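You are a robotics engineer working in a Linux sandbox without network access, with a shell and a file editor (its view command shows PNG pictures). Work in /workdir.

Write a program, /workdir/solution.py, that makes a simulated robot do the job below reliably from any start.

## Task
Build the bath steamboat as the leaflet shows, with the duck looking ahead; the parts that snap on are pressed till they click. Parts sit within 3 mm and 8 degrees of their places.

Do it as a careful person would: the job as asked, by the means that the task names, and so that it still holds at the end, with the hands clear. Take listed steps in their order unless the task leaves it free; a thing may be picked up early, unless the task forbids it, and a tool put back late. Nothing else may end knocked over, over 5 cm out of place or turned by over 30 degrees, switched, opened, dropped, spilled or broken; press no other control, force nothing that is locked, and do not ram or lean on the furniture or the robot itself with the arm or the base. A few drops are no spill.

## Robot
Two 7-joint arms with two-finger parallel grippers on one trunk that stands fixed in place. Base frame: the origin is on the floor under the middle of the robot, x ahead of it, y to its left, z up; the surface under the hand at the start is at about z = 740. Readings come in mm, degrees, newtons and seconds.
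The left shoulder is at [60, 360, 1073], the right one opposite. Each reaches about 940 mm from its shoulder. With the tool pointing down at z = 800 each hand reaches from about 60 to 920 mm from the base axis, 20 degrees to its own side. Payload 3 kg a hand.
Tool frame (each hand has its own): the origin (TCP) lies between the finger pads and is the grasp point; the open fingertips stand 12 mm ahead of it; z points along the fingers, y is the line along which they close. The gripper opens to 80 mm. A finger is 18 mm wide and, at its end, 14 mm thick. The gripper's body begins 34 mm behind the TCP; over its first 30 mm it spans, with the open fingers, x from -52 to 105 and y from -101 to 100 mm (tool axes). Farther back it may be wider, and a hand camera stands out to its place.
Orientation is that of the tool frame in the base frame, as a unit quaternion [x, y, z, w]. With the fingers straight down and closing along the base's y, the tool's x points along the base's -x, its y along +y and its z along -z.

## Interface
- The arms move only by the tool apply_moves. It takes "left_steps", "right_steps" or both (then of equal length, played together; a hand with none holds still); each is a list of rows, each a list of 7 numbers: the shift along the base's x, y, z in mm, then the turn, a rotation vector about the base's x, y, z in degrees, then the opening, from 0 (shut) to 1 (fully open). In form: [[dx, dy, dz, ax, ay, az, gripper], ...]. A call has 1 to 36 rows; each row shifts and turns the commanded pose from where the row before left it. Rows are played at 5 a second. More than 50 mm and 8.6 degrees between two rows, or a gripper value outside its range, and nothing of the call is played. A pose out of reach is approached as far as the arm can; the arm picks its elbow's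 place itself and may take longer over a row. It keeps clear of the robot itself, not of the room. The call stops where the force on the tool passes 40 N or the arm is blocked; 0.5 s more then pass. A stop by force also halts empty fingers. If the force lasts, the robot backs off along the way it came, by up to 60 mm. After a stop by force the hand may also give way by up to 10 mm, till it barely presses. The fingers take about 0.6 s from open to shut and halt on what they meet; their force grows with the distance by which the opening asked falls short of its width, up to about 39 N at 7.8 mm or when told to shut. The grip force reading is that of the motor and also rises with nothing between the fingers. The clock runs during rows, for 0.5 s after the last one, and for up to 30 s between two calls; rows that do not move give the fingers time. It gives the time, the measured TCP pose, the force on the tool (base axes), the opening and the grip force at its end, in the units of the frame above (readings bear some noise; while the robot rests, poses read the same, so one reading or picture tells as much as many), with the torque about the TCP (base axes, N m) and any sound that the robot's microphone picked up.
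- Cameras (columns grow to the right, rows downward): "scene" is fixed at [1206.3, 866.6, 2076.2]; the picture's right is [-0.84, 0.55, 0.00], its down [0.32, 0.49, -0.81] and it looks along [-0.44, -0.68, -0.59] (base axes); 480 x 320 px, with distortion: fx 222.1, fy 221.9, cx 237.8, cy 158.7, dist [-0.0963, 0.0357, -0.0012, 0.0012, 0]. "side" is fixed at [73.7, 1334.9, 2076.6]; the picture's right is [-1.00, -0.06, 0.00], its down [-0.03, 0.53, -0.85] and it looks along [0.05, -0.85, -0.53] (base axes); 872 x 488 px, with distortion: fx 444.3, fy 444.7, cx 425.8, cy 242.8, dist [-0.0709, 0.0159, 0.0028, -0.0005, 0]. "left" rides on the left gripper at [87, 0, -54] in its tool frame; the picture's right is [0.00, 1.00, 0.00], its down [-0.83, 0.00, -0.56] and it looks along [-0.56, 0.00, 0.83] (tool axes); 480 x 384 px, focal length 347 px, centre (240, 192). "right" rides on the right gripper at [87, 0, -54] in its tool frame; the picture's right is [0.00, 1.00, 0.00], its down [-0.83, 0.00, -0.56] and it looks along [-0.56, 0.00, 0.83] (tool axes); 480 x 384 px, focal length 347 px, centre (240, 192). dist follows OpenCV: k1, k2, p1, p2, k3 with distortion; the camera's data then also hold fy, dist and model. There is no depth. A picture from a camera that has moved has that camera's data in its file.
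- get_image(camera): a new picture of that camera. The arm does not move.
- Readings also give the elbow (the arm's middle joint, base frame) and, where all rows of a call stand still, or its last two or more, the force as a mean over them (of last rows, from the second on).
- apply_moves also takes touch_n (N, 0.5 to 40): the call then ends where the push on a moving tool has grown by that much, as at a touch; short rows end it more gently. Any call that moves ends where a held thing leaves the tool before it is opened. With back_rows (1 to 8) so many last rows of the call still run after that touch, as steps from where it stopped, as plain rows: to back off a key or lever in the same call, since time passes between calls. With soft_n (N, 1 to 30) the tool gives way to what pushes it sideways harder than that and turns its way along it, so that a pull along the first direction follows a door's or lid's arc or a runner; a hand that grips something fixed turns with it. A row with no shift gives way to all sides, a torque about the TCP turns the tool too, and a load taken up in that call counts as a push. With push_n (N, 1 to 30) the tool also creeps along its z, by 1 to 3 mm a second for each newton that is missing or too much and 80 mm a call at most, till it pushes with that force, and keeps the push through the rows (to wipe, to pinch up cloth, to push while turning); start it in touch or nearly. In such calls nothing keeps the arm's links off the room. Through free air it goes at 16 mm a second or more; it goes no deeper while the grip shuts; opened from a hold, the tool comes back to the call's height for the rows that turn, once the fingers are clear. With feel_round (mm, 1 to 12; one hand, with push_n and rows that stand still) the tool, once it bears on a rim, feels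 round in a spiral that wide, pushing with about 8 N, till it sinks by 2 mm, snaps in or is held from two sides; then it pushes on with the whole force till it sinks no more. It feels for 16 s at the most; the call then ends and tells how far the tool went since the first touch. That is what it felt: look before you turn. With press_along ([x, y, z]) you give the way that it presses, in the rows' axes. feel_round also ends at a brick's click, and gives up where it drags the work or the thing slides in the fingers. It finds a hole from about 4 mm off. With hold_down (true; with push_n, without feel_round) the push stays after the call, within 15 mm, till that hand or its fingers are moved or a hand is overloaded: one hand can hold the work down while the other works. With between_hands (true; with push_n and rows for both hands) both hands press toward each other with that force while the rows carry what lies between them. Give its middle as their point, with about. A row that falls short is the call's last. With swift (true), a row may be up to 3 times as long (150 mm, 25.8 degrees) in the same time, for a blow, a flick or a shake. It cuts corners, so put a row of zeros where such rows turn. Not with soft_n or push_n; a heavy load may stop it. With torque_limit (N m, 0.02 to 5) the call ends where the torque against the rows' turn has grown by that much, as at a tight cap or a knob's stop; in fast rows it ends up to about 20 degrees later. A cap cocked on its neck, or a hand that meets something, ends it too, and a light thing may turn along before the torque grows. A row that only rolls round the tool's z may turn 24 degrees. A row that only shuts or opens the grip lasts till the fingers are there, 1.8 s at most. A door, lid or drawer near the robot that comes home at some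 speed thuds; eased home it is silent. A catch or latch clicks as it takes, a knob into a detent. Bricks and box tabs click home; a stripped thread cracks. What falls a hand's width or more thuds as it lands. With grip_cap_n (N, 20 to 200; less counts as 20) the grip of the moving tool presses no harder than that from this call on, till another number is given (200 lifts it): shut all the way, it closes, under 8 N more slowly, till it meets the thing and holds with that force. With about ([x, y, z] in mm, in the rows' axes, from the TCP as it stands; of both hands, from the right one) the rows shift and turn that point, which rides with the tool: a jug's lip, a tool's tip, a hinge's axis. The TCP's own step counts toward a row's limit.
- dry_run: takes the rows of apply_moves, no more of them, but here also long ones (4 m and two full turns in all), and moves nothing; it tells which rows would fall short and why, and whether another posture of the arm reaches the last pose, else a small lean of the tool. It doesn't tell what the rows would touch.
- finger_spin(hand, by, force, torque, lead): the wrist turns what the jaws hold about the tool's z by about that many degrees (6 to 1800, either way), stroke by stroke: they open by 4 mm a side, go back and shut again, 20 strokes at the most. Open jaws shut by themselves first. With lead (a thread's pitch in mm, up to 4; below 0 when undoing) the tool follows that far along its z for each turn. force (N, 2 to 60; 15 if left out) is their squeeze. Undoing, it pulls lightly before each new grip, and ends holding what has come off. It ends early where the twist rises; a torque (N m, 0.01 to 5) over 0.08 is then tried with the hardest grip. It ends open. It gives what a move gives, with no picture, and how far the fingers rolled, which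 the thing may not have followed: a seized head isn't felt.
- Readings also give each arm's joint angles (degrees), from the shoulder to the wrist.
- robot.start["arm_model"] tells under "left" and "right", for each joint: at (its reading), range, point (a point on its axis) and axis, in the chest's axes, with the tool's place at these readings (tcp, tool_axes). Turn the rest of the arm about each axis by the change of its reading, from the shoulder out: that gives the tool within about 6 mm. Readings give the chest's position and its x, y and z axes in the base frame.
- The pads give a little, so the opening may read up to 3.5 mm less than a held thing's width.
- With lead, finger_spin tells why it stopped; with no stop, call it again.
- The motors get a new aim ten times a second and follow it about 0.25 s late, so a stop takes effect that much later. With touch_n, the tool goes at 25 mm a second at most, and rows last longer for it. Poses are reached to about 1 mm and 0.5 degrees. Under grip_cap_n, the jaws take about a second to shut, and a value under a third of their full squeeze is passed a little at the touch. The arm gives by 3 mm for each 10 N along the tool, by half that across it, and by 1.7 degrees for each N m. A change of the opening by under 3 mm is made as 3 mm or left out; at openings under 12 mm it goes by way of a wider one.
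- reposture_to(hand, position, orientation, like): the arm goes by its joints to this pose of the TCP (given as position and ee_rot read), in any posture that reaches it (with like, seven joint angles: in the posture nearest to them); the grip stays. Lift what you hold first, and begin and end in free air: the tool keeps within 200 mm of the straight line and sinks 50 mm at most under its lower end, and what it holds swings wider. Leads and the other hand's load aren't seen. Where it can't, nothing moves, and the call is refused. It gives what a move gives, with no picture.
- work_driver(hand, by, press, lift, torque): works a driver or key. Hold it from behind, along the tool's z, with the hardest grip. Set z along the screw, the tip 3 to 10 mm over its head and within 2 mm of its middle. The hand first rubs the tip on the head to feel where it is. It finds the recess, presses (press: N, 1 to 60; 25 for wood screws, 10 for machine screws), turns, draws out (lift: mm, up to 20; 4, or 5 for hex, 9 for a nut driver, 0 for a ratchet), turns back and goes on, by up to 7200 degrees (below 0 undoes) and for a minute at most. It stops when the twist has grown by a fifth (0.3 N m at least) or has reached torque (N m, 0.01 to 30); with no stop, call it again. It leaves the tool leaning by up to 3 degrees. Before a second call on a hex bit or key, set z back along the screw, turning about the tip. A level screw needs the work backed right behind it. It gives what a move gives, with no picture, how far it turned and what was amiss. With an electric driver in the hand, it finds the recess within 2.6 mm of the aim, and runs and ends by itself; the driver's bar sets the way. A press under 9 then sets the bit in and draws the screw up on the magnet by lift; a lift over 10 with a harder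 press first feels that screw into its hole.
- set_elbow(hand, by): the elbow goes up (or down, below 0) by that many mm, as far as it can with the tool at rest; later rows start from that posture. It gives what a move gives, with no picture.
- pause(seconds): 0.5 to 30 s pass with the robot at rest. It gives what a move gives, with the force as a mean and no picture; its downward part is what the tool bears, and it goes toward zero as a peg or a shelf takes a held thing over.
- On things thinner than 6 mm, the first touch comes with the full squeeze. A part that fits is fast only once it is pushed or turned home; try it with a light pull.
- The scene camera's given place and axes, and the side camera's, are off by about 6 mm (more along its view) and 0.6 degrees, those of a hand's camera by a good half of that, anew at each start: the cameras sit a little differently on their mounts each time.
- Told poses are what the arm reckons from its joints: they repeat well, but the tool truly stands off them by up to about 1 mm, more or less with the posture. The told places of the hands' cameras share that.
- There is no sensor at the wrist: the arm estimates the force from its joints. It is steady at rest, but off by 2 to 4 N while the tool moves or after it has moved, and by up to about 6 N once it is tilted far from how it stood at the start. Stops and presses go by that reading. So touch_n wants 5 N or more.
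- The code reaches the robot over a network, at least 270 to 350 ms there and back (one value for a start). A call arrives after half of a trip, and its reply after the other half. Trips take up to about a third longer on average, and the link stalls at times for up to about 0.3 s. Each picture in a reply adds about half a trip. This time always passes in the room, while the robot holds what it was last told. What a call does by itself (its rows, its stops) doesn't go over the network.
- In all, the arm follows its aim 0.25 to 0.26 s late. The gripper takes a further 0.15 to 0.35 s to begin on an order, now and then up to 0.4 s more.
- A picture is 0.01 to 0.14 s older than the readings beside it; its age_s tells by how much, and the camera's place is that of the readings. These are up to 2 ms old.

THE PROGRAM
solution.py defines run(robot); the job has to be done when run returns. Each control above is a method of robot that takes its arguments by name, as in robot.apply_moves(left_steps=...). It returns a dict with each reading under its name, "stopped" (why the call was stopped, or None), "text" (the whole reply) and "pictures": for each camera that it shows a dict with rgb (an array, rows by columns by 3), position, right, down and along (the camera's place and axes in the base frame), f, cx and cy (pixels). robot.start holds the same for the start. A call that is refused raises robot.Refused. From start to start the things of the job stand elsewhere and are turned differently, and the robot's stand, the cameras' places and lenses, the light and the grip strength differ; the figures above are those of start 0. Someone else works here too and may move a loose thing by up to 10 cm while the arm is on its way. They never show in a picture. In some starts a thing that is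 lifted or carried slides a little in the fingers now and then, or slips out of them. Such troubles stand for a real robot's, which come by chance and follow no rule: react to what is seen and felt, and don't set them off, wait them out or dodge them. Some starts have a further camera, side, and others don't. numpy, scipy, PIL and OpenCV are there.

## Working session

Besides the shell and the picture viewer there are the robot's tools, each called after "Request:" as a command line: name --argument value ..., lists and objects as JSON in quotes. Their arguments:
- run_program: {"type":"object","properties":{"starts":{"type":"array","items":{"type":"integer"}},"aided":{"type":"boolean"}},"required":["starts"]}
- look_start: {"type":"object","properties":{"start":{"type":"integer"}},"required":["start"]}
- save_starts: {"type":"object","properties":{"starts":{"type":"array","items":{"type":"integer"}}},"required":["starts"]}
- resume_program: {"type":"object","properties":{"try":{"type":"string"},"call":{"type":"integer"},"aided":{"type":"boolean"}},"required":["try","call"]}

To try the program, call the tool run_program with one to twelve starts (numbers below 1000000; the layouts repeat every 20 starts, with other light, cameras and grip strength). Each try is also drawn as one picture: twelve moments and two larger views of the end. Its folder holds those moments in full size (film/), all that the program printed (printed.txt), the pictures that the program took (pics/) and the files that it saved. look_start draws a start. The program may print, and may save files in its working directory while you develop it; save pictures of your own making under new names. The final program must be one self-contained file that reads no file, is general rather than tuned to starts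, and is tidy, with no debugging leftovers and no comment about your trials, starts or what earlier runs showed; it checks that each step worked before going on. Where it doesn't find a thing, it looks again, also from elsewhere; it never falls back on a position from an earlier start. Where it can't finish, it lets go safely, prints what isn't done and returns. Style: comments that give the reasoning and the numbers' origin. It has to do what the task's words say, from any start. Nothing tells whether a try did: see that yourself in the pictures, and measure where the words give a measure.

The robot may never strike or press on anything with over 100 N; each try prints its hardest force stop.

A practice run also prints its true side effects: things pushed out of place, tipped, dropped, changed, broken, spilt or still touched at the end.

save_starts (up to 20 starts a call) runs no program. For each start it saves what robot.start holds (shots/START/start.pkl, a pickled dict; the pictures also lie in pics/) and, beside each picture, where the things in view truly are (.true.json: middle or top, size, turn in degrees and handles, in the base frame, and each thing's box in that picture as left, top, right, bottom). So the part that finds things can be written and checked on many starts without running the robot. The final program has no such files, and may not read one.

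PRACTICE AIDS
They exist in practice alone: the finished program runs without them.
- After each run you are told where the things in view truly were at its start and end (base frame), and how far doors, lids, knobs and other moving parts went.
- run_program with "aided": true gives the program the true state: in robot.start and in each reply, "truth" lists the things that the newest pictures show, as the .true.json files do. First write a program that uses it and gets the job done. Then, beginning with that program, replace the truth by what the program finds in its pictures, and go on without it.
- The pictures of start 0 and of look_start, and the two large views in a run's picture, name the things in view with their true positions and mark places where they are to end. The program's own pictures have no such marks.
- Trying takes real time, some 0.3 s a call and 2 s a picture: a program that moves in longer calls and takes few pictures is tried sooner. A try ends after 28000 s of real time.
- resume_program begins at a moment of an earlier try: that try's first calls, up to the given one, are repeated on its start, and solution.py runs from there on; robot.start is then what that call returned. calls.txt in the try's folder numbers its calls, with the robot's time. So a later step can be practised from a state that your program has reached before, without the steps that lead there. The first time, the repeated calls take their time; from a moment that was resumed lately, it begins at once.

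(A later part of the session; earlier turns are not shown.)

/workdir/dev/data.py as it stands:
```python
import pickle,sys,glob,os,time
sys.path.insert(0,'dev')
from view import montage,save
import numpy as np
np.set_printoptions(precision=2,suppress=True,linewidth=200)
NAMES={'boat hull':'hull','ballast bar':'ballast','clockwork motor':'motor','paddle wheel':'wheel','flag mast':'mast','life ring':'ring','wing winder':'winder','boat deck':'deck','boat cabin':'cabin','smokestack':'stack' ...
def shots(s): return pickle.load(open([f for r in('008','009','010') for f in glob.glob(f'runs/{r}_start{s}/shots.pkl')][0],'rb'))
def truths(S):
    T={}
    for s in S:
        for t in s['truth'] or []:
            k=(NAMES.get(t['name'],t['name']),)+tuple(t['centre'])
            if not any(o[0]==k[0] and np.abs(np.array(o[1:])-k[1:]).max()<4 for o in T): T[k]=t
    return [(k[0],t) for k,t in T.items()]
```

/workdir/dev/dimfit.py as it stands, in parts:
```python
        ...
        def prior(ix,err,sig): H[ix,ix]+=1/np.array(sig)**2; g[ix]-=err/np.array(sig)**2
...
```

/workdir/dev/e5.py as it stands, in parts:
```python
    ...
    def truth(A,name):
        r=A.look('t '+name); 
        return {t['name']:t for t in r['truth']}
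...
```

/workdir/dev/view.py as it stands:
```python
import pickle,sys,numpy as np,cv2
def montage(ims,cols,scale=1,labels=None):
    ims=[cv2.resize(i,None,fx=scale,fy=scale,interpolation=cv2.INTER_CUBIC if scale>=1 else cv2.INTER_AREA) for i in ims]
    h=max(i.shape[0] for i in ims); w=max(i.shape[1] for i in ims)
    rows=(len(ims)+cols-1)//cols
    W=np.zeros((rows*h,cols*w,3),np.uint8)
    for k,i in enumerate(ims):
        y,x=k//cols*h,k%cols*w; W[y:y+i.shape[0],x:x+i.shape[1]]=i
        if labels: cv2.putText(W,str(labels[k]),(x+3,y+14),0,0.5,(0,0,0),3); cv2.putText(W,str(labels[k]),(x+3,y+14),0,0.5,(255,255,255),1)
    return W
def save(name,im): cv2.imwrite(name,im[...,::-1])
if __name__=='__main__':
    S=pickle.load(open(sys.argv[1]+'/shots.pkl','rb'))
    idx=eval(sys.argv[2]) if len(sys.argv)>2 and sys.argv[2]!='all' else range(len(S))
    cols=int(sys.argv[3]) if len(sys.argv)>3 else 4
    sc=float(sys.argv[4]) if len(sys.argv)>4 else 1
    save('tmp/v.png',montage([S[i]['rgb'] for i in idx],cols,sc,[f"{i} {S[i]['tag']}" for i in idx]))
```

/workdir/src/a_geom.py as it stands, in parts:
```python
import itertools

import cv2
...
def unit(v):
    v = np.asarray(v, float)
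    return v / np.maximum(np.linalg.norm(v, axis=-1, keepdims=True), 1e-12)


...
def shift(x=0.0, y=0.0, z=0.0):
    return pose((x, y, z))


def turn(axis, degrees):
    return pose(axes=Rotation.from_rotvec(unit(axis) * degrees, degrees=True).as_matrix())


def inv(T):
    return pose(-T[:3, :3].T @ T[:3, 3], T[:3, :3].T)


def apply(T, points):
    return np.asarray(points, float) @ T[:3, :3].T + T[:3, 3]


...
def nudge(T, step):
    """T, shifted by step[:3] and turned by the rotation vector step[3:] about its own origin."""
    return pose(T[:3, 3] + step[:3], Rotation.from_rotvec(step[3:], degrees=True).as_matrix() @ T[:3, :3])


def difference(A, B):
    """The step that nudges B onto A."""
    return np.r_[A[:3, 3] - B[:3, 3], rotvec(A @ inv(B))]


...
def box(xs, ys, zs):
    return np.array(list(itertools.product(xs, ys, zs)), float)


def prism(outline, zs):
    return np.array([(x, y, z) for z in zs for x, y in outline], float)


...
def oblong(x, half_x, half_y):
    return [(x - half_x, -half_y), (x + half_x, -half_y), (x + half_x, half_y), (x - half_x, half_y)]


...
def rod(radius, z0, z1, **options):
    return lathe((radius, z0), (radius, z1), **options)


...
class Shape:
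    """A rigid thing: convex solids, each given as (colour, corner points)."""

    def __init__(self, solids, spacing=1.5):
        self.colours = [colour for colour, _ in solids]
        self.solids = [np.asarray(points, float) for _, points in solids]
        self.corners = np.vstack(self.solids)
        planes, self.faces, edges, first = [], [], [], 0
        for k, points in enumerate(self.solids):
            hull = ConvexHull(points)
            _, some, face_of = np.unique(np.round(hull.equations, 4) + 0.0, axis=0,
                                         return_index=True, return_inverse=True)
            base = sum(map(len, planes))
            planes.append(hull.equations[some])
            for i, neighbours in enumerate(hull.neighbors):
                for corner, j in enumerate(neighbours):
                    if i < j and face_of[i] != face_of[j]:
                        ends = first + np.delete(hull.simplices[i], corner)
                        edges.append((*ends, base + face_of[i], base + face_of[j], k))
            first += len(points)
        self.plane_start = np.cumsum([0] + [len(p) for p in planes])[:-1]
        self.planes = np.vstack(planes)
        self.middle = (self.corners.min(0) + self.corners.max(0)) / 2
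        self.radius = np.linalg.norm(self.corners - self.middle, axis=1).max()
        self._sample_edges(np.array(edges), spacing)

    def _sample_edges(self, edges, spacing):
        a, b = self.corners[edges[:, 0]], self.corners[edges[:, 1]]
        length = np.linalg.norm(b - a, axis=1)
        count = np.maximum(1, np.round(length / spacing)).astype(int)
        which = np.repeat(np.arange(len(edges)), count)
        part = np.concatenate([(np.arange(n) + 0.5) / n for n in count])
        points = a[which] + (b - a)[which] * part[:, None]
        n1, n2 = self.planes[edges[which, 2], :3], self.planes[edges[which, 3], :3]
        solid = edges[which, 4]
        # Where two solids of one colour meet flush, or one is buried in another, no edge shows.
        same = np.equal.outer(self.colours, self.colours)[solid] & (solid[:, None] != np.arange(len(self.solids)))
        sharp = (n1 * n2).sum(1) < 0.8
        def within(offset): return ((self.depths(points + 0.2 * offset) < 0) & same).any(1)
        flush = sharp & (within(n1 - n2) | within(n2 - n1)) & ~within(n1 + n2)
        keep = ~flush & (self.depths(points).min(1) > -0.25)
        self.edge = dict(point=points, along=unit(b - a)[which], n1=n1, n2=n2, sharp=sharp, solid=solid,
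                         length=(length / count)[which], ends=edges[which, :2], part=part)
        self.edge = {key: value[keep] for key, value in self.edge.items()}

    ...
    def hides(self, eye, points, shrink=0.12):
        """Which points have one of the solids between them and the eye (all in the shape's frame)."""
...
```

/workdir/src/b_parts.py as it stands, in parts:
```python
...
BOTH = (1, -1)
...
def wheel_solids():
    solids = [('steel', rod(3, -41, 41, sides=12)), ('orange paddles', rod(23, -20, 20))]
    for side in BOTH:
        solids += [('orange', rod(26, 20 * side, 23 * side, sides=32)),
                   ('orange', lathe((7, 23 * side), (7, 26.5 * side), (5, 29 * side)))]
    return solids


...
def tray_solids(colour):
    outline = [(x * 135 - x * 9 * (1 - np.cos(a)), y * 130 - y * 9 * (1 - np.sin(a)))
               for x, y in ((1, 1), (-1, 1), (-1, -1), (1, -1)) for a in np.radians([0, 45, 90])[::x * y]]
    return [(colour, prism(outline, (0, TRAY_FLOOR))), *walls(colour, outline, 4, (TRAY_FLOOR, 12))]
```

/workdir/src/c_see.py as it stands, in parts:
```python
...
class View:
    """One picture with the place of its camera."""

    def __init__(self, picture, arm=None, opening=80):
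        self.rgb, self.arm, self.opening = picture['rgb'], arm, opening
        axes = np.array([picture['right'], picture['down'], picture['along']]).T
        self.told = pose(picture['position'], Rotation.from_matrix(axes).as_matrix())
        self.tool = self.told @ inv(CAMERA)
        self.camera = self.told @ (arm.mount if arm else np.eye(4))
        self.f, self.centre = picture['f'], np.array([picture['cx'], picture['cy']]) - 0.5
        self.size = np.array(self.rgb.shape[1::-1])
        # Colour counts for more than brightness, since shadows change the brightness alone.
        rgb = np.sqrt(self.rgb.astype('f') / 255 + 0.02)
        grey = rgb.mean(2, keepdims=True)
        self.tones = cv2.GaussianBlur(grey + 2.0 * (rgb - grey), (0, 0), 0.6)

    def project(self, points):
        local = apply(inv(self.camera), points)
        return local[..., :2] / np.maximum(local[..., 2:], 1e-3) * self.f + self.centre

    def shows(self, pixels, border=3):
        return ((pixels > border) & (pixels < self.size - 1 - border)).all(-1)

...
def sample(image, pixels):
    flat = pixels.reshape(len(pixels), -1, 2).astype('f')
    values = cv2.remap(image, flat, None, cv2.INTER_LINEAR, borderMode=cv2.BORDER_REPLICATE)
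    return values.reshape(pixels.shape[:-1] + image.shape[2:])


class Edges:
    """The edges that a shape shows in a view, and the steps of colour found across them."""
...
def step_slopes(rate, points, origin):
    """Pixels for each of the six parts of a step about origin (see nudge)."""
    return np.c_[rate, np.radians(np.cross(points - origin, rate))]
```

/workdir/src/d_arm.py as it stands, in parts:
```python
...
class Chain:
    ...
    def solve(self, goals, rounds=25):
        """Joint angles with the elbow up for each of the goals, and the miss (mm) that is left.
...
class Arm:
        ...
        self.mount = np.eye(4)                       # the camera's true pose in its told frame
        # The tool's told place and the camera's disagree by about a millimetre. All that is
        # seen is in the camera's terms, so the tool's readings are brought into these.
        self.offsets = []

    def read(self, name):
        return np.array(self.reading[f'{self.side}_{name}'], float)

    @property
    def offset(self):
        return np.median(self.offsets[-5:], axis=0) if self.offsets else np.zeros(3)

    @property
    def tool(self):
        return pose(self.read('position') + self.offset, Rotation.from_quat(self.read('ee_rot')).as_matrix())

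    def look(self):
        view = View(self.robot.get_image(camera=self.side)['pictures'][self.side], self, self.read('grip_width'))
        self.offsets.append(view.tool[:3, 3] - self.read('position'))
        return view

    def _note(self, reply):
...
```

```bash
cd /workdir && cat dev/dimfit.py dev/fit2.py | head -120; ls runs/003_start0/pics | head -30
```

```text
import pickle,sys,types,json,os
sys.path.insert(0,'dev')
for f in('src/a_geom.py','src/c_see.py','dev/pmodels.py'): exec(open(f).read())
from view import montage,save
np.set_printoptions(precision=2,suppress=True,linewidth=200)
def build(n,d): return M[n][0](types.SimpleNamespace(**d))
def fingers(w): return Shape([('black',box((-12,12),(s*(w/2-1),s*(w/2+30)),(-40,13.5))) for s in(1,-1)],50)
def overlay(v,shape,T,screens=(),k=None,out=380):
    e=Edges(v,shape,T,3,screens,5000)
    c=v.project(apply(T,shape.corners)); lo,hi=np.maximum(c.min(0),0),np.minimum(c.max(0),v.size); m=(lo+hi)/2; r=(hi-lo).max()/2+6
    k=out/(2*r); A=np.array([[k,0,-(m[0]-r)*k],[0,k,-(m[1]-r)*k]])
    im=(255*(cv2.warpAffine(v.rgb,A,(out,out),flags=cv2.INTER_CUBIC)/255.)**.75).astype(np.uint8)
    _,w=e.misses(T,.8)
    for p,q in zip(e.pixel,w): cv2.circle(im,tuple(np.int32((p-(m-r))*k*8)),8,(0,255,0) if q>.3 else (255,0,255),-1,cv2.LINE_AA,3)
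    return im
def solve(views,bodies,dims,mounts,sched,free=None,jit=True):
    """bodies: dict(name,kind,T,views,prior(T0,sig6), optional hand=True); views: View with .cam"""
    free=list(dims) if free is None else free
    off={v_id:np.zeros(6) for b in bodies for v_id in b['views']}
    d0={n:dict(M[n][1]) for n in dims}
    for reach,spread in sched:
        sh={n:Shape(build(n,dims[n])) for n in {b['kind'] for b in bodies}}
        J={}
        for n in free:
            if n in sh: J[n]=np.stack([(np.vstack([s for _,s in build(n,{**dims[n],k:dims[n][k]+.01})])-sh[n].corners)*100 for k in dims[n]],-1)
        col={};c=0
        for key,m in [(('b',i),6) for i in range(len(bodies))]+[(('m',h),6) for h in mounts]+[(('d',n),len(dims[n])) for n in J]+[(('v',i),6) for i in off]: col[key]=np.arange(c,c+m); c+=m
        H=np.zeros((c,c)); g=np.zeros(c); stat={}
        for i in off: views[i].camera=nudge(views[i].told@mounts[views[i].cam],off[i])
        for bi,b in enumerate(bodies):
            for i in b['views']:
                v=views[i]; s=sh[b['kind']]
                T=b['T']
                sc=getattr(v,'extra',[])+[(fingers(v.width),v.tool)]+[(sh[o['kind']],o['T']) for o in bodies if o is not b and i in o['views']]
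                e=Edges(v,s,T,reach,sc,1500)
                if len(e.index)<5: continue
                r,w=e.misses(T,spread); stat.setdefault(b['name'],[]).append(np.average(e.misses(T,.8)[1],weights=e.length))
                rate,P=e.slopes(T); Jc=-step_slopes(rate,P,v.camera[:3,3]); Rc=v.camera[:3,:3]
                A=[step_slopes(rate,P,T[:3,3]),np.c_[Jc[:,:3]@Rc,Jc[:,3:]@Rc],Jc]; ix=[col['b',bi],col['m',v.cam],col['v',i]]
                if b['kind'] in J:
                    en=s.edge['ends'][e.index]; t=s.edge['part'][e.index][:,None,None]
                    A.append(np.einsum('ni,nik->nk',rate@T[:3,:3],J[b['kind']][en[:,0]]*(1-t)+J[b['kind']][en[:,1]]*t)); ix.append(col['d',b['kind']])
                A=np.hstack(A); ix=np.concatenate(ix); w=w*e.length/10/(.5*spread+.2)**2
                H[np.ix_(ix,ix)]+=A.T@(A*w[:,None]); g[ix]+=A.T@(w*r)
        def prior(ix,err,sig): H[ix,ix]+=1/np.array(sig)**2; g[ix]-=err/np.array(sig)**2
        for bi,b in enumerate(bodies): prior(col['b',bi],difference(b['T'],b['T0']),b['sig'])
        for h in mounts: prior(col['m',h],difference(mounts[h],np.eye(4)),[4,4,4,.5,.5,.5])
        for n in J: prior(col['d',n],np.array([dims[n][k]-d0[n][k] for k in dims[n]]),2.)
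        for i in off: prior(col['v',i],off[i],[.15]*3+[.03]*3 if jit else 1e-3)
        x=np.linalg.solve(H,g)
        for bi,b in enumerate(bodies): b['T']=nudge(b['T'],x[col['b',bi]])
        for h in mounts: mounts[h]=mounts[h]@nudge(np.eye(4),x[col['m',h]])
        for n in J:
            for k,d in zip(dims[n],x[col['d',n]]): dims[n][k]+=d
        for i in off: off[i]+=x[col['v',i]]
    for i in off: views[i].camera=nudge(views[i].told@mounts[views[i].cam],off[i])
    return {k:round(np.mean(v),2) for k,v in stat.items()},off
def load(run):
    V=[]
    for s in pickle.load(open(run+'/shots.pkl','rb')):
        v=View(s); v.cam=s['cam']; v.width=s.get('width',80); v.tag=s['tag']; v.raw=s; V.append(v)
    return V
exec(open('dev/dimfit.py').read())
V=load('runs/005_start0'); n5=len(V); V+=load('runs/006_start0')
bodies,_,mounts=pickle.load(open('tmp/fit1.pkl','rb'))
dims={n:dict(M[n][1]) for n in M}
for b in bodies:
    if b['sig'][3]<1: b['T0'][2,3]=round(b['T0'][2,3]); b['T']=b['T0'].copy()@np.eye(4) if 0 else b['T']; b['T'][2,3]=b['T0'][2,3]; b['sig']=[2,2,.3,.1,.1,2]
def top(x,y,z,yaw): return shift(x,y,z)@turn(Z,yaw)@pose(axes=np.diag([-1.0, 1.0, -1.0]))
hold={'deck':(top(637,330,767,-90),range(1,6)),'motor':(top(710,285,762,-90),range(7,12)),'ballast':(top(710,370,758,-90),range(13,18)),'cabin':(top(790,227,768,-76),range(19,24)),
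 'roof':(top(752,-348,770,127-180),range(31,36)),'house':(top(554,-249,764.7,106),range(37,42)),'hull':(top(740-13.4*.19,-13-13.4*.98,773,-11),range(43,48))}
held=[]
for n,(G,idx) in hold.items():
    b=[b for b in bodies if b['name']==n][0]
    for i in idx:
        v=V[n5+i]; T=v.raw['held']@inv(G)@b['T']
        held.append(dict(name='h'+n,kind=n,T=T,T0=T.copy(),views=[n5+i],sig=[2.5,2.5,2.5,1,1,1]))
        v.extra=[(Shape([('black',box((-10,10),(s*(v.raw['heldw']/2-1),s*(v.raw['heldw']/2+15)),(-40,12.5))) for s in(1,-1)]+[('black',box((-21,21),(-100,100),(-100,-33)))],50),v.raw['held'])]
print(solve(V,bodies+held,dims,mounts,[(10,4)]*5+[(6,2)]*3,free=[],jit=False)[0])
st,off=solve(V,bodies+held,dims,mounts,[(5,2)]*4+[(4,1.3)]*5+[(3,.8)]*4); print(st)
for h in mounts: print(h,difference(mounts[h],np.eye(4)))
for b in bodies: print(b['name'],difference(b['T'],b['T0']),' '.join(f'{k}={v:.1f}' for k,v in dims[b['kind']].items()))
pickle.dump((bodies,dims,mounts),open('tmp/fit2.pkl','wb'))
ims=[];lab=[]
for n,i in [('hull',26),('hull',30),('hhull',n5+45),('hhull',n5+47),('deck',2),('hdeck',n5+1),('hdeck',n5+5),('hroof',n5+33),('hhouse',n5+40),('hcabin',n5+23),('hmotor',n5+9),('wheel',13),('mast',50),('mast',51),('winder',17),('winder',19),('duck',37),('duck',38),('duck',39),('stack',48)]:
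    b=[b for b in bodies+held if b['name']==n and i in b['views']][0]; ims.append(overlay(V[i],Shape(build(b['kind'],dims[b['kind']])),b['T'])); lab.append(f'{n} {i}')
save('tmp/v.png',montage(ims,5,1,lab))
000_left.json
000_left.png
000_right.json
000_right.png
000_scene.json
000_scene.png
000_side.json
000_side.png
003_right.json
003_right.png
006_right.json
006_right.png
008_right.json
008_right.png
010_right.json
010_right.png
013_right.json
013_right.png
015_right.json
015_right.png
017_right.json
017_right.png
020_right.json
020_right.png
022_right.json
022_right.png
```

```bash
cd /workdir && cat > tmp/t.py <<'E'
exec(open('dev/data.py').read())
import cv2
ims=[];lab=[]
for s in (1,4,5,7,15,2):
    S=shots(s); v=[x for x in S if x['tag']=='survey']
    for i in (0,1,2,5,4,3):
        im=v[i]['rgb']; im=np.rot90(im,-1 if i<3 else 1)
        ims.append(np.ascontiguousarray(im)); lab.append(f'{s}.{i}')
save('tmp/v.png',montage(ims,12,0.43,lab))
E
python tmp/t.py
```

```text
(no output)
```

View /workdir/tmp/v.png

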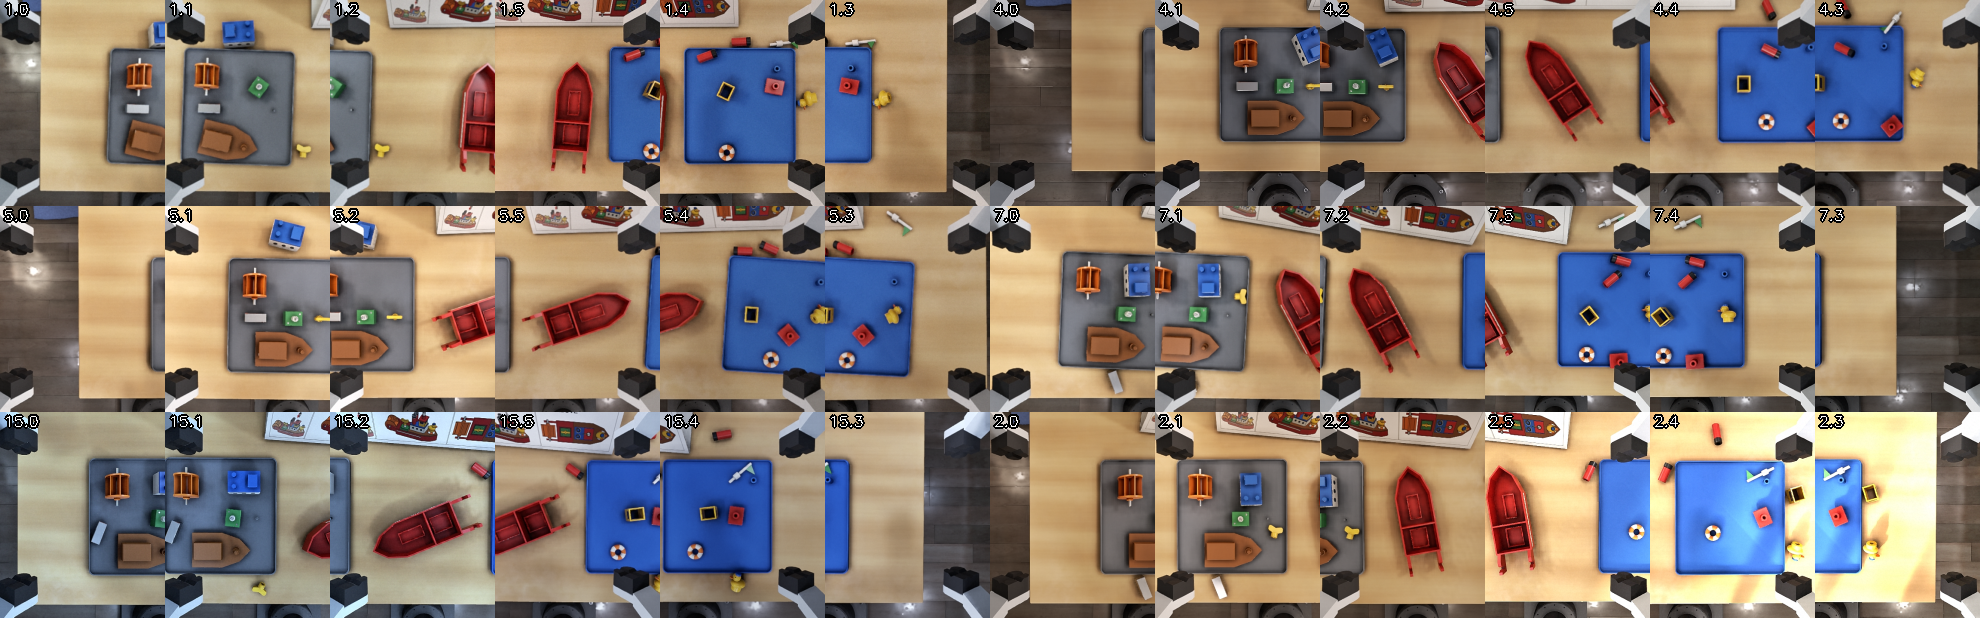

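```bash
cd /workdir && python - <<'E'
import re
g=open('src/a_geom.py').read()
g=g.replace('''    """A rigid thing: convex solids, each given as (colour, corner points)."""

    def __init__(self, solids, spacing=1.5):''','''    """A rigid thing: convex solids, each given as (colour, corner points).

    The solids numbered in `vague` only stand in for finer detail, so their edges are not used."""

    def __init__(self, solids, spacing=1.5, vague=()):''')
g=g.replace("        planes, self.faces, edges, first = [], [], [], 0\n","        planes, edges, first = [], [], 0\n")
g=g.replace("if i < j and face_of[i] != face_of[j]:","if i < j and face_of[i] != face_of[j] and k not in vague:")
g=g.replace('''        self.edge = dict(point=points, along=unit(b - a)[which], n1=n1, n2=n2, sharp=sharp, solid=solid,
                         length=(length / count)[which], ends=edges[which, :2], part=part)''','''        self.edge = dict(point=points, along=unit(b - a)[which], n1=n1, n2=n2, sharp=sharp, solid=solid,
                         length=(length / count)[which], ends=edges[which, :2], part=part)''')
open('src/a_geom.py','w').write(g)
b=open('src/b_parts.py').read()
b=b.replace("('orange paddles', rod(23, -20, 20))]","('orange', rod(23, -20, 20))]       # axle, paddles")
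b+='''

def ballast_solids():
    return [('steel', prism(oblong(0, 25, 10), (0, 16)))]


def finger_solids(opening):
    """The two fingers in the tool frame, a little fuller than they are."""
    return [('black', np.vstack([box((-10, 10), (side * (opening / 2 - 0.7), side * (opening / 2 + 15)), [12.7]),
                                 box((-14, 14), (side * (opening / 2 - 0.7), side * (opening / 2 + 29)), (-24, -40))]))
            for side in BOTH]
'''
open('src/b_parts.py','w').write(b)
E
cat >> src/c_see.py <<'E'


@functools.lru_cache(None)
def fingers(opening):
    return Shape(finger_solids(opening), spacing=100)


def fit(shape, T, views, prior, reaches, others=(), arm=None):
    """Moves the shape till its edges lie on those in the pictures. Gives the pose and the share of edges found.

    prior(T) gives what is known besides, as (slopes, misses) in units of its own doubt. `reaches` are the
    distances (mm) that are searched, one after the other; `others` are things (shape, pose) that may hide it.
    With an arm, the place of that arm's camera on its mount is fitted as well."""
    found = 0.0
    for reach in reaches:
        edges = []
        for view in views:
            pixels = max(reach * view.f / np.linalg.norm(apply(T, shape.middle) - view.camera[:3, 3]), 2.0)
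            edges.append((Edges(view, shape, T, pixels, [*view.screens, *others]), 0.4 * pixels))
        for _ in range(4):
            slopes, misses = prior(T)
            rows = [np.c_[slopes, np.zeros((len(misses), 6)), misses]]
            for edge, spread in edges:
                miss, sure = edge.misses(T, spread)
                rate, points = edge.slopes(T)
                camera = edge.view.camera
                moved = -step_slopes(rate, points, camera[:3, 3]) @ np.kron(np.eye(2), camera[:3, :3])
                # Neighbours err alike: 12 px of edge count as one measurement.
                weight = np.sqrt(sure * edge.length / 12) / (0.2 + 0.5 * spread)
                rows.append(np.c_[step_slopes(rate, points, T[:3, 3]), moved * bool(arm), miss] * weight[:, None])
            doubt = np.repeat([4.0, 0.5], 3)                     # of a camera's mount, by the task's figures
            off = difference(arm.mount, np.eye(4)) if arm else np.zeros(6)
            rows = np.vstack([*rows, np.c_[np.zeros((6, 6)), np.diag(1 / doubt), -off / doubt]])
            step = np.linalg.solve(rows[:, :12].T @ rows[:, :12], rows[:, :12].T @ rows[:, 12])
            T = nudge(T, step[:6])
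            if arm:
                arm.mount = arm.mount @ nudge(np.eye(4), step[6:])
        lengths = np.concatenate([edge.length for edge, _ in edges])
        found = lengths @ np.concatenate([edge.misses(T, 1.0)[1] for edge, _ in edges]) / max(lengths.sum(), 1)
    return T, found


def near(T0, doubt, frame=None):
    """A prior for fit(): the pose is T0, give or take `doubt` (mm and degrees, along the frame's axes)."""
    slopes = np.kron(np.eye(2), (T0 if frame is None else frame)[:3, :3].T) / np.array(doubt, float)[:, None]
    return lambda T: (slopes, slopes @ difference(T0, T))
E
python - <<'E'
c=open('/workdir/src/c_see.py').read()
c=c.replace('''        self.camera = self.told @ (arm.mount if arm else np.eye(4))
''','''        self.screens = [(fingers(round(opening)), self.tool)]          # what is in the way of this view
''')
c=c.replace('''    def project(self, points):
        local''','''    @property
    def camera(self):
        return self.told @ self.arm.mount

    def project(self, points):
        local''')
c=c.replace("def __init__(self, picture, arm=None, opening=80):","def __init__(self, picture, arm, opening):").replace("self.rgb, self.arm, self.opening = picture['rgb'], arm, opening","self.rgb, self.arm = picture['rgb'], arm")
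open('/workdir/src/c_see.py','w').write(c)
g=open('/workdir/src/a_geom.py').read()
open('/workdir/src/a_geom.py','w').write(g.replace("import itertools\n","import functools\nimport itertools\n"))
E
cat > dev/stats.py <<'E'
import types
exec(open('dev/data.py').read())
for f in('src/a_geom.py','src/b_parts.py','src/c_see.py'): exec(open(f).read())
SH={n:Shape(globals()[n+'_solids'](),vague=(1,) if n=='wheel' else ()) for n in 'hull deck cabin motor ballast wheel ring duck winder house roof stack mast'.split()}
SH['grey tray']=Shape(tray_solids('grey'),4); SH['blue tray']=Shape(tray_solids('blue'),4)
allT=pickle.load(open('tmp/truth.pkl','rb'))
def truepose(n,t):
    c=shift(*t['centre']); s=SH[n]
    if 'tray' in n: return shift(*t['centre'][:2],740)@turn(Z,t['yaw']+90)
    if n=='wheel': return c@turn(Z,t['yaw'])@turn(X,90)
    return c@turn(Z,t['yaw'])@shift(*-s.middle)
def load(s):
    arms={h:types.SimpleNamespace(mount=np.eye(4),side=h) for h in('left','right')}
    V=[]
    for x in shots(s):
        v=View(x,arms[x['cam']],80); v.tag=x['tag']; V.append(v)
    return arms,V
if __name__=='__main__':
  M={}
  for s in range(20):
    arms,V=load(s); T0=truepose('hull',[t for n,t in allT[s] if n=='hull'][0]); out=[]
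    for h,a in arms.items():
        t=time.time()
        T,f=fit(SH['hull'],T0,[v for v in V if v.arm is a and v.tag in('hull','survey')],near(T0,[20,20,.7,.3,.3,10]),[8,8,5,3,2,1.5,1.5],arm=a)
        out.append(f'{difference(a.mount,np.eye(4)).round(1)} {difference(T,T0).round(1)} {f:.2f}'); M[s,h]=a.mount
    print(s,*out,round(time.time()-t,1))
  pickle.dump(M,open('tmp/mounts.pkl','wb'))
E
python dev/stats.py
```

```text
0 [ 0.4 -3.  -1.4 -0.1  0.3  0.1] [-0.5 -0.4  0.4 -0.  -0.1  0.3] 0.69 [ 2.3 -1.6  1.4 -0.3 -0.  -0.4] [ 0.4  1.1 -0.8  0.1  0.2  0.3] 0.67 0.1
1 [-0.7  0.8 -0.5 -0.1  0.4 -0.6] [-0.2 -1.3  1.  -0.2  0.1 -0. ] 0.64 [-1.9 -0.3  0.5 -0.1  0.2 -0.5] [-1.5 -1.1  0.4 -0.2  0.1 -0.1] 0.70 0.1
2 [ 1.  -0.8 -1.8 -0.3 -0.1  0.6] [-0.1  0.2  0.7 -0.1  0.  -0.6] 0.69 [ 1.5 -0.1 -3.6 -0.1 -0.2 -0.2] [ 0.3 -0.9 -0.4  0.1 -0.  -0.1] 0.72 0.1
3 [ 1.3  0.   6.1 -0.   0.  -0.6] [ 1.4 -0.4  0.4 -0.1 -0.1 -0.2] 0.71 [-0.9 -0.2  1.4  0.   0.2 -0.2] [ 1.  -1.7 -0.3  0.   0.  -0.2] 0.64 0.1
4 [-0.6  4.  -3.9  0.3 -0.3  0.4] [-2.2 -0.4  1.4 -0.   0.1 -0.1] 0.69 [ 2.8 -0.8  1.  -0.2 -0.2  0.2] [-1.2  1.7 -1.5  0.1  0.3  0.2] 0.66 0.1
5 [-2.4 -2.7 -1.9  0.1  0.3 -0.5] [-0.4  0.7  0.6  0.1  0.2  0.6] 0.68 [ 1.7  2.5 -0.2 -0.3 -0.   0. ] [-1.1  1.  -0.4  0.1  0.   0.3] 0.68 0.1
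6 [-2.2 -1.9  7.4 -0.   0.  -0.4] [ 0.   0.7  1.3  0.1 -0.1  0.8] 0.68 [-1.1 -2.6  1.6 -0.   0.3 -0. ] [ 1.2  0.  -1.5  0.  -0.1  0.7] 0.70 0.1
7 [-1.   1.7  2.3 -0.1  0.2 -0.3] [-0.  -0.7  0.2 -0.1  0.  -0.4] 0.67 [-1.3 -2.5 -2.   0.1 -0.1 -0.2] [-0.1  0.4 -0.9 -0.   0.  -0.1] 0.70 0.1
8 [ 1.6 -0.9  7.3 -0.2  0.1 -0.3] [ 1.1 -0.2  0.6 -0.  -0.1 -0.3] 0.68 [ 0.8  0.3  6.4 -0.1  0.2  0.3] [ 0.8 -1.5  0.1 -0.1  0.1 -0.1] 0.68 0.1
9 [-3.4 -3.2 -3.8 -0.2 -0.4  0.2] [ 0.9 -0.1  1.3 -0.2 -0.  -0. ] 0.66 [-3.5 -2.   3.4 -0.1  0.   0.1] [ 1.1 -0.9 -0.2 -0.2 -0.1  0.3] 0.69 0.1
10 [-3.5  0.9  1.6  0.   0.3 -0.3] [-0.  -0.2 -0.2 -0.1  0.1  0.9] 0.70 [-1.9 -3.2 -6.9  0.1 -0.3  0. ] [-0.1 -0.8 -1.5 -0.3 -0.1  0.2] 0.64 0.1
11 [-0.3  1.7 -1.7 -0.   0.2  0.2] [ 0.8  0.   0.8 -0.1 -0.  -0.1] 0.66 [ 4.8  0.5  6.  -0.1 -0.3 -0.5] [-0.   0.5 -1.3  0.1 -0.  -0.3] 0.70 0.1
12 [ 2.4 -0.8  2.1 -0.1  0.2 -1. ] [0.2 1.5 0.3 0.1 0.2 1.1] 0.68 [-0.9  2.2 -2.2  0.5 -0.2  0.5] [-0.1  0.1 -0.2  0.1  0.2 -0.1] 0.71 0.1
13 [ 0.5 -3.  -3.9 -0.2 -0.3  0.6] [ 0.4  0.6 -0.1 -0.   0.  -0.3] 0.68 [ 0.1  0.7 -1.1 -0.2 -0.   0.6] [ 0.   0.2 -0.9  0.   0.  -0. ] 0.65 0.1
14 [  0.6  -0.  -10.1  -0.2  -0.   -0.2] [ 1.6 -0.   0.9 -0.  -0.  -0.3] 0.70 [ 2.6  0.3 -5.3  0.   0.2  0.2] [ 0.6 -0.9  0.2 -0.1  0.  -0.4] 0.67 0.1
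15 [-0.9  1.5  4.3  0.1  0.5 -0.2] [-1.   0.4  1.5 -0.   0.1  0.5] 0.68 [-2.5  6.3 -5.2 -0.3  0.1 -0.4] [ 0.3 -1.2 -0.8 -0.2  0.1  0.4] 0.70 0.1
16 [-1.5 -6.1 -2.4 -0.5 -0.1  0.1] [-0.3 -0.9  0.9 -0.1 -0.2  0.4] 0.63 [ 3.6  1.2  5.6 -0.1  0.   0.1] [ 0.4  0.3 -1.1 -0.  -0.2  0.2] 0.69 0.1
17 [ 1.7  3.3 -2.3 -0.1  0.1 -0.2] [-0.8 -0.4  0.6 -0.   0.   0.3] 0.69 [3.2 0.2 0.4 0.3 0.1 0.1] [-0.2  0.7 -0.9  0.   0.  -0. ] 0.69 0.1
18 [-1.3 -3.8 -4.8 -0.2 -0.3  0.2] [ 0.9  0.8  1.1  0.1 -0.2 -0.3] 0.70 [-1.4 -4.3  4.9  0.2  0.1 -0.1] [ 0.4  0.9 -0.9  0.2  0.1 -0.1] 0.67 0.1
19 [-0.7  1.3 -0.3 -0.4 -0.4  0. ] [-0.2 -0.1  0.5 -0.  -0.1 -0.2] 0.66 [-1.   0.5 -0.1 -0.   0.2  0.5] [ 0.6  0.9 -0.2  0.1 -0.2 -0.1] 0.69 0.1
```

```bash
cd /workdir && sed -i 's/doubt = np.repeat(\[4.0, 0.5\], 3)                     # of/doubt = np.array([3, 3, 6, 0.4, 0.4, 0.4])            # of/' src/c_see.py && cat > tmp/t.py <<'E'
__name__='x'
exec(open('dev/stats.py').read())
M={};R={'left':[],'right':[]}
for s in range(20):
    arms,V=load(s); T0=truepose('hull',[t for n,t in allT[s] if n=='hull'][0]); out=[]
    for h,a in arms.items():
        T,f=fit(SH['hull'],T0,[v for v in V if v.arm is a and v.tag in('hull','survey')],near(T0,[20,20,3,.5,.5,10]),[8,8,5,3,2,1.5,1.5],arm=a)
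        M[s,h]=a.mount; R[h].append(np.r_[difference(T,T0),difference(a.mount,np.eye(4))])
for h in R: print(h,np.mean(R[h],0),np.std(R[h],0),np.array(R[h])[:,2])
pickle.dump(M,open('tmp/mounts.pkl','wb'))
# colour samples
rows=[]
for s in range(20):
    arms,V=load(s)
    for h in arms: arms[h].mount=M[s,h]
    things=[(n,truepose(n,t)) for n,t in allT[s] if n in SH]
    for vi,v in enumerate(V):
        def take(label,P):
            px=v.project(P); ok=v.shows(px,4)
            eye=v.camera[:3,3]
            for sh,T in v.screens+[(SH[n],T) for n,T in things if n!=cur]:
                ok&=~sh.hides(apply(inv(T),eye),apply(inv(T),P),shrink=-3 if sh not in (SH['grey tray'],SH['blue tray']) else .1)
            if ok.any():
                for c in sample(v.rgb,px[ok][None])[0]: rows.append((s,vi,label,*c))
        for cur,T in things:
            pts={'hull':[('red',[(x,y,6) for x in(10,50,70) for y in(-20,0,20)])],'deck':[('brown',[(-28,0,21),(-40,10,21),(15,15,10),(50,0,10)])],'cabin':[('blue',[(18,0,37),(-5,0,30),(-5,15,30)])],
             'motor':[('green',[(12,8,24),(-12,-8,24),(12,-10,24)])],'ballast':[('steel',[(x,0,16) for x in(-15,0,15)])],'roof':[('red',[(0,15,10),(0,-15,10)])],
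             'ring':[('ring',[(13*np.cos(a),13*np.sin(a),10) for a in np.radians(np.arange(8)*45+22.5)])],'duck':[('yellow',[SH['duck'].middle])],'stack':[('red',[SH['stack'].middle])],
             'wheel':[('orange',[(0,0,24),(0,15,23),(0,-15,-23)])],'winder':[('yellow',[SH['winder'].middle+(0,0,2)])],
             'grey tray':[('grey',[(x,y,4) for x in(-100,-30,30,100) for y in(-100,-30,30,100)])],'blue tray':[('tray blue',[(x,y,4) for x in(-100,0,100) for y in(-100,0,100)])]}.get(cur,[])
            for l,P in pts: take(l,apply(T,P))
        cur=None; take('wood',np.array([(x,y,740) for x in range(570,870,50) for y in range(-500,500,50)],float))
pickle.dump(rows,open('tmp/col.pkl','wb')); print(len(rows))
E
python tmp/t.py; python -c "import matplotlib; print(matplotlib.__version__)"
```

```text
left [ 0.08  0.    0.85 -0.04 -0.    0.1  -0.45 -0.38 -0.51 -0.1   0.03 -0.11] [0.87 0.64 0.54 0.1  0.11 0.44 1.65 2.47 4.31 0.17 0.24 0.37] [ 0.58  1.14  0.86  0.46  1.46  0.78  1.49  0.26  0.7   1.64 -0.26  0.88  0.39 -0.19  1.2   1.75  1.1   0.72  1.38  0.67]
right [ 0.14 -0.05 -0.77 -0.    0.02  0.04  0.34 -0.28  0.41 -0.06  0.    0.01] [0.72 0.97 0.65 0.14 0.12 0.28 2.25 2.28 3.72 0.19 0.18 0.3 ] [-0.96  0.51 -0.5  -0.44 -1.72 -0.54 -1.73 -1.08  0.05 -0.19 -1.78 -1.45 -0.23 -1.    0.22 -0.95 -1.26 -1.02 -1.08 -0.24]
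10603Traceback (most recent call last):
  File "<string>", line 1, in <module>
    import matplotlib; print(matplotlib.__version__)
    ^^^^^^^^^^^^^^^^^
ModuleNotFoundError: No module named 'matplotlib'
```

```bash
cd /workdir && cat > tmp/t.py <<'E'
exec(open('dev/data.py').read())
import cv2
R=pickle.load(open('tmp/col.pkl','rb'))
S=np.array([r[0] for r in R]); VI=np.array([r[1] for r in R]); L=np.array([r[2] for r in R]); C=np.array([r[3:] for r in R],float)
cam=VI>=9
W=np.zeros_like(C)
for s in range(20):
    o=[]
    for c in(0,1):
        m=(S==s)&(cam==c); w=np.median(C[m&(L=='wood')],0); W[m]=w
        per=[np.median(C[m&(L=='wood')&(VI==i)],0)[1] for i in np.unique(VI[m]) if (m&(L=='wood')&(VI==i)).sum()>3]
        g=np.median(C[m&(L=='grey')],0) if c==0 else ''
        o+=[w,np.round(w/w[1],2),int(min(per)),int(max(per)),g]
    print(s,*o)
col={'red':(255,0,0),'brown':(120,70,30),'blue':(0,200,255),'green':(0,160,0),'steel':(200,0,200),'ring':(255,160,200),'yellow':(200,200,0),'orange':(255,140,0),'grey':(100,100,100),'tray blue':(0,0,255),'wood':(0,0,0)}
def plot(xy,lo,hi):
    im=np.full((900,950,3),255,np.uint8)
    for k in np.random.permutation(len(xy)):
        p=(xy[k]-lo)/(np.array(hi)-lo)*[950,900]; cv2.circle(im,(int(p[0]),int(900-p[1])),1,col[L[k]],-1)
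    for t in np.linspace(0,1,11): cv2.putText(im,f'{lo[0]+t*(hi[0]-lo[0]):.2f}',(int(t*950),895),0,.4,(0,0,0)); cv2.putText(im,f'{lo[1]+t*(hi[1]-lo[1]):.2f}',(0,int(900-t*900)),0,.4,(0,0,0))
    return im
def hs(C):
    h=cv2.cvtColor((C/255)[None].astype('f'),cv2.COLOR_RGB2HSV)[0]; h[:,0]=(h[:,0]+30)%360-30; return h
N=C/W*W[:,1:2]*[1.16,1,.68]
save('tmp/v.png',np.hstack([plot(hs(C)[:,:2],(-20,0),(80,1)),plot(hs(N)[:,:2],(-20,0),(80,1))]))
for l in col: 
    h=hs(N[L==l]); print(l,np.percentile(h[:,0],[2,50,98]),np.percentile(h[:,1],[2,50,98]),np.percentile(N[L==l].max(1)/W[L==l,0],[2,50,98]))
E
python tmp/t.py
```

```text
0 [150. 128.  93.] [1.17 1.   0.73] 121 134 [71.5 77.  85.5] [166.5 145.  114. ] [1.15 1.   0.79] 133 153 
1 [192.  166.  123.5] [1.16 1.   0.74] 138 191 [101. 108. 116.] [187. 151. 110.] [1.24 1.   0.73] 139 170 
2 [191. 155. 105.] [1.23 1.   0.68] 122 169 [109. 103. 102.] [254. 225. 159.] [1.13 1.   0.71] 203 254 
3 [180. 150. 108.] [1.2  1.   0.72] 118 169 [93.  93.5 98.5] [186. 158. 118.] [1.18 1.   0.75] 147 179 
4 [175. 140.  99.] [1.25 1.   0.71] 119 156 [70.5 70.5 75.5] [176. 145. 103.] [1.21 1.   0.71] 132 148 
5 [213. 176. 126.] [1.21 1.   0.72] 162 199 [114.5 113.5 119. ] [185.5 157.  116. ] [1.18 1.   0.74] 121 177 
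6 [158. 129.  93.] [1.22 1.   0.72] 114 145 [83. 84. 92.] [174. 148. 110.] [1.18 1.   0.74] 142 154 
7 [190.  153.5 108. ] [1.24 1.   0.7 ] 146 172 [103. 104. 109.] [193. 161. 117.] [1.2  1.   0.73] 147 178 
8 [188.5 157.  110. ] [1.2 1.  0.7] 145 174 [95.  88.  84.5] [207.  180.  132.5] [1.15 1.   0.74] 165 200 
9 [161. 132.  93.] [1.22 1.   0.7 ] 113 143 [70. 69. 71.] [176. 144. 100.] [1.22 1.   0.69] 133 158 
10 [159. 129.  85.] [1.23 1.   0.66] 114 133 [87.  84.5 84.5] [200.5 181.  131.5] [1.11 1.   0.73] 164 201 
11 [179.  147.5 101. ] [1.21 1.   0.68] 128 160 [88.5 89.  89. ] [196.  166.5 116. ] [1.18 1.   0.7 ] 130 185 
12 [169. 136.  99.] [1.24 1.   0.73] 132 146 [84.  82.5 92. ] [181. 146. 105.] [1.24 1.   0.72] 136 156 
13 [172.5 152.  113. ] [1.13 1.   0.74] 136 171 [ 87.  93. 102.] [173. 149. 112.] [1.16 1.   0.75] 120 157 
14 [171. 141.  99.] [1.21 1.   0.7 ] 133 165 [84.  85.5 92. ] [188. 157. 110.] [1.2 1.  0.7] 138 175 
15 [159. 155. 133.] [1.03 1.   0.86] 150 165 [ 75.   93.  119.5] [165.  145.  116.5] [1.14 1.   0.8 ] 125 162 
16 [194. 169. 131.] [1.15 1.   0.78] 151 185 [103. 107. 118.] [219. 195. 150.] [1.12 1.   0.77] 185 213 
17 [185.  147.5 106. ] [1.25 1.   0.72] 134 173 [92. 90. 95.] [182. 146. 107.] [1.25 1.   0.73] 117 165 
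18 [180. 150. 110.] [1.2  1.   0.73] 139 161 [ 88.  90. 100.] [170. 142. 104.] [1.2  1.   0.73] 132 153 
19 [176. 149. 114.] [1.18 1.   0.77] 141 162 [87.  88.5 99.5] [192.5 150.  108. ] [1.28 1.   0.72] 125 159 
red [-1.05  2.5   6.42] [0.32 0.76 0.91] [0.38 0.69 1.06]
brown [23.38 25.36 26.86] [0.41 0.63 0.7 ] [0.51 0.66 0.87]
blue [210.16 217.41 219.89] [0.2  0.67 0.77] [0.7  0.92 1.16]
green [ 74.75 123.9  133.32] [0.05 0.42 0.53] [0.5  0.71 1.05]
steel [ 39.49  82.9  177.85] [0.02 0.06 0.11] [0.6  0.82 1.33]
ring [ 21.99  34.68 170.41] [0.04 0.24 0.77] [0.91 1.15 1.38]
yellow [42.97 48.55 54.96] [0.44 0.74 0.87] [0.73 1.07 1.29]
orange [ 7.53 22.16 29.12] [0.54 0.87 1.  ] [0.25 0.71 1.24]
grey [ 36.34 185.58 214.62] [0.01 0.07 0.15] [0.27 0.53 0.72]
tray blue [210.04 217.25 220.49] [0.59 0.71 0.77] [0.5  0.89 1.03]
wood [31.44 39.92 46.37] [0.32 0.41 0.51] [0.62 0.97 1.18]
```

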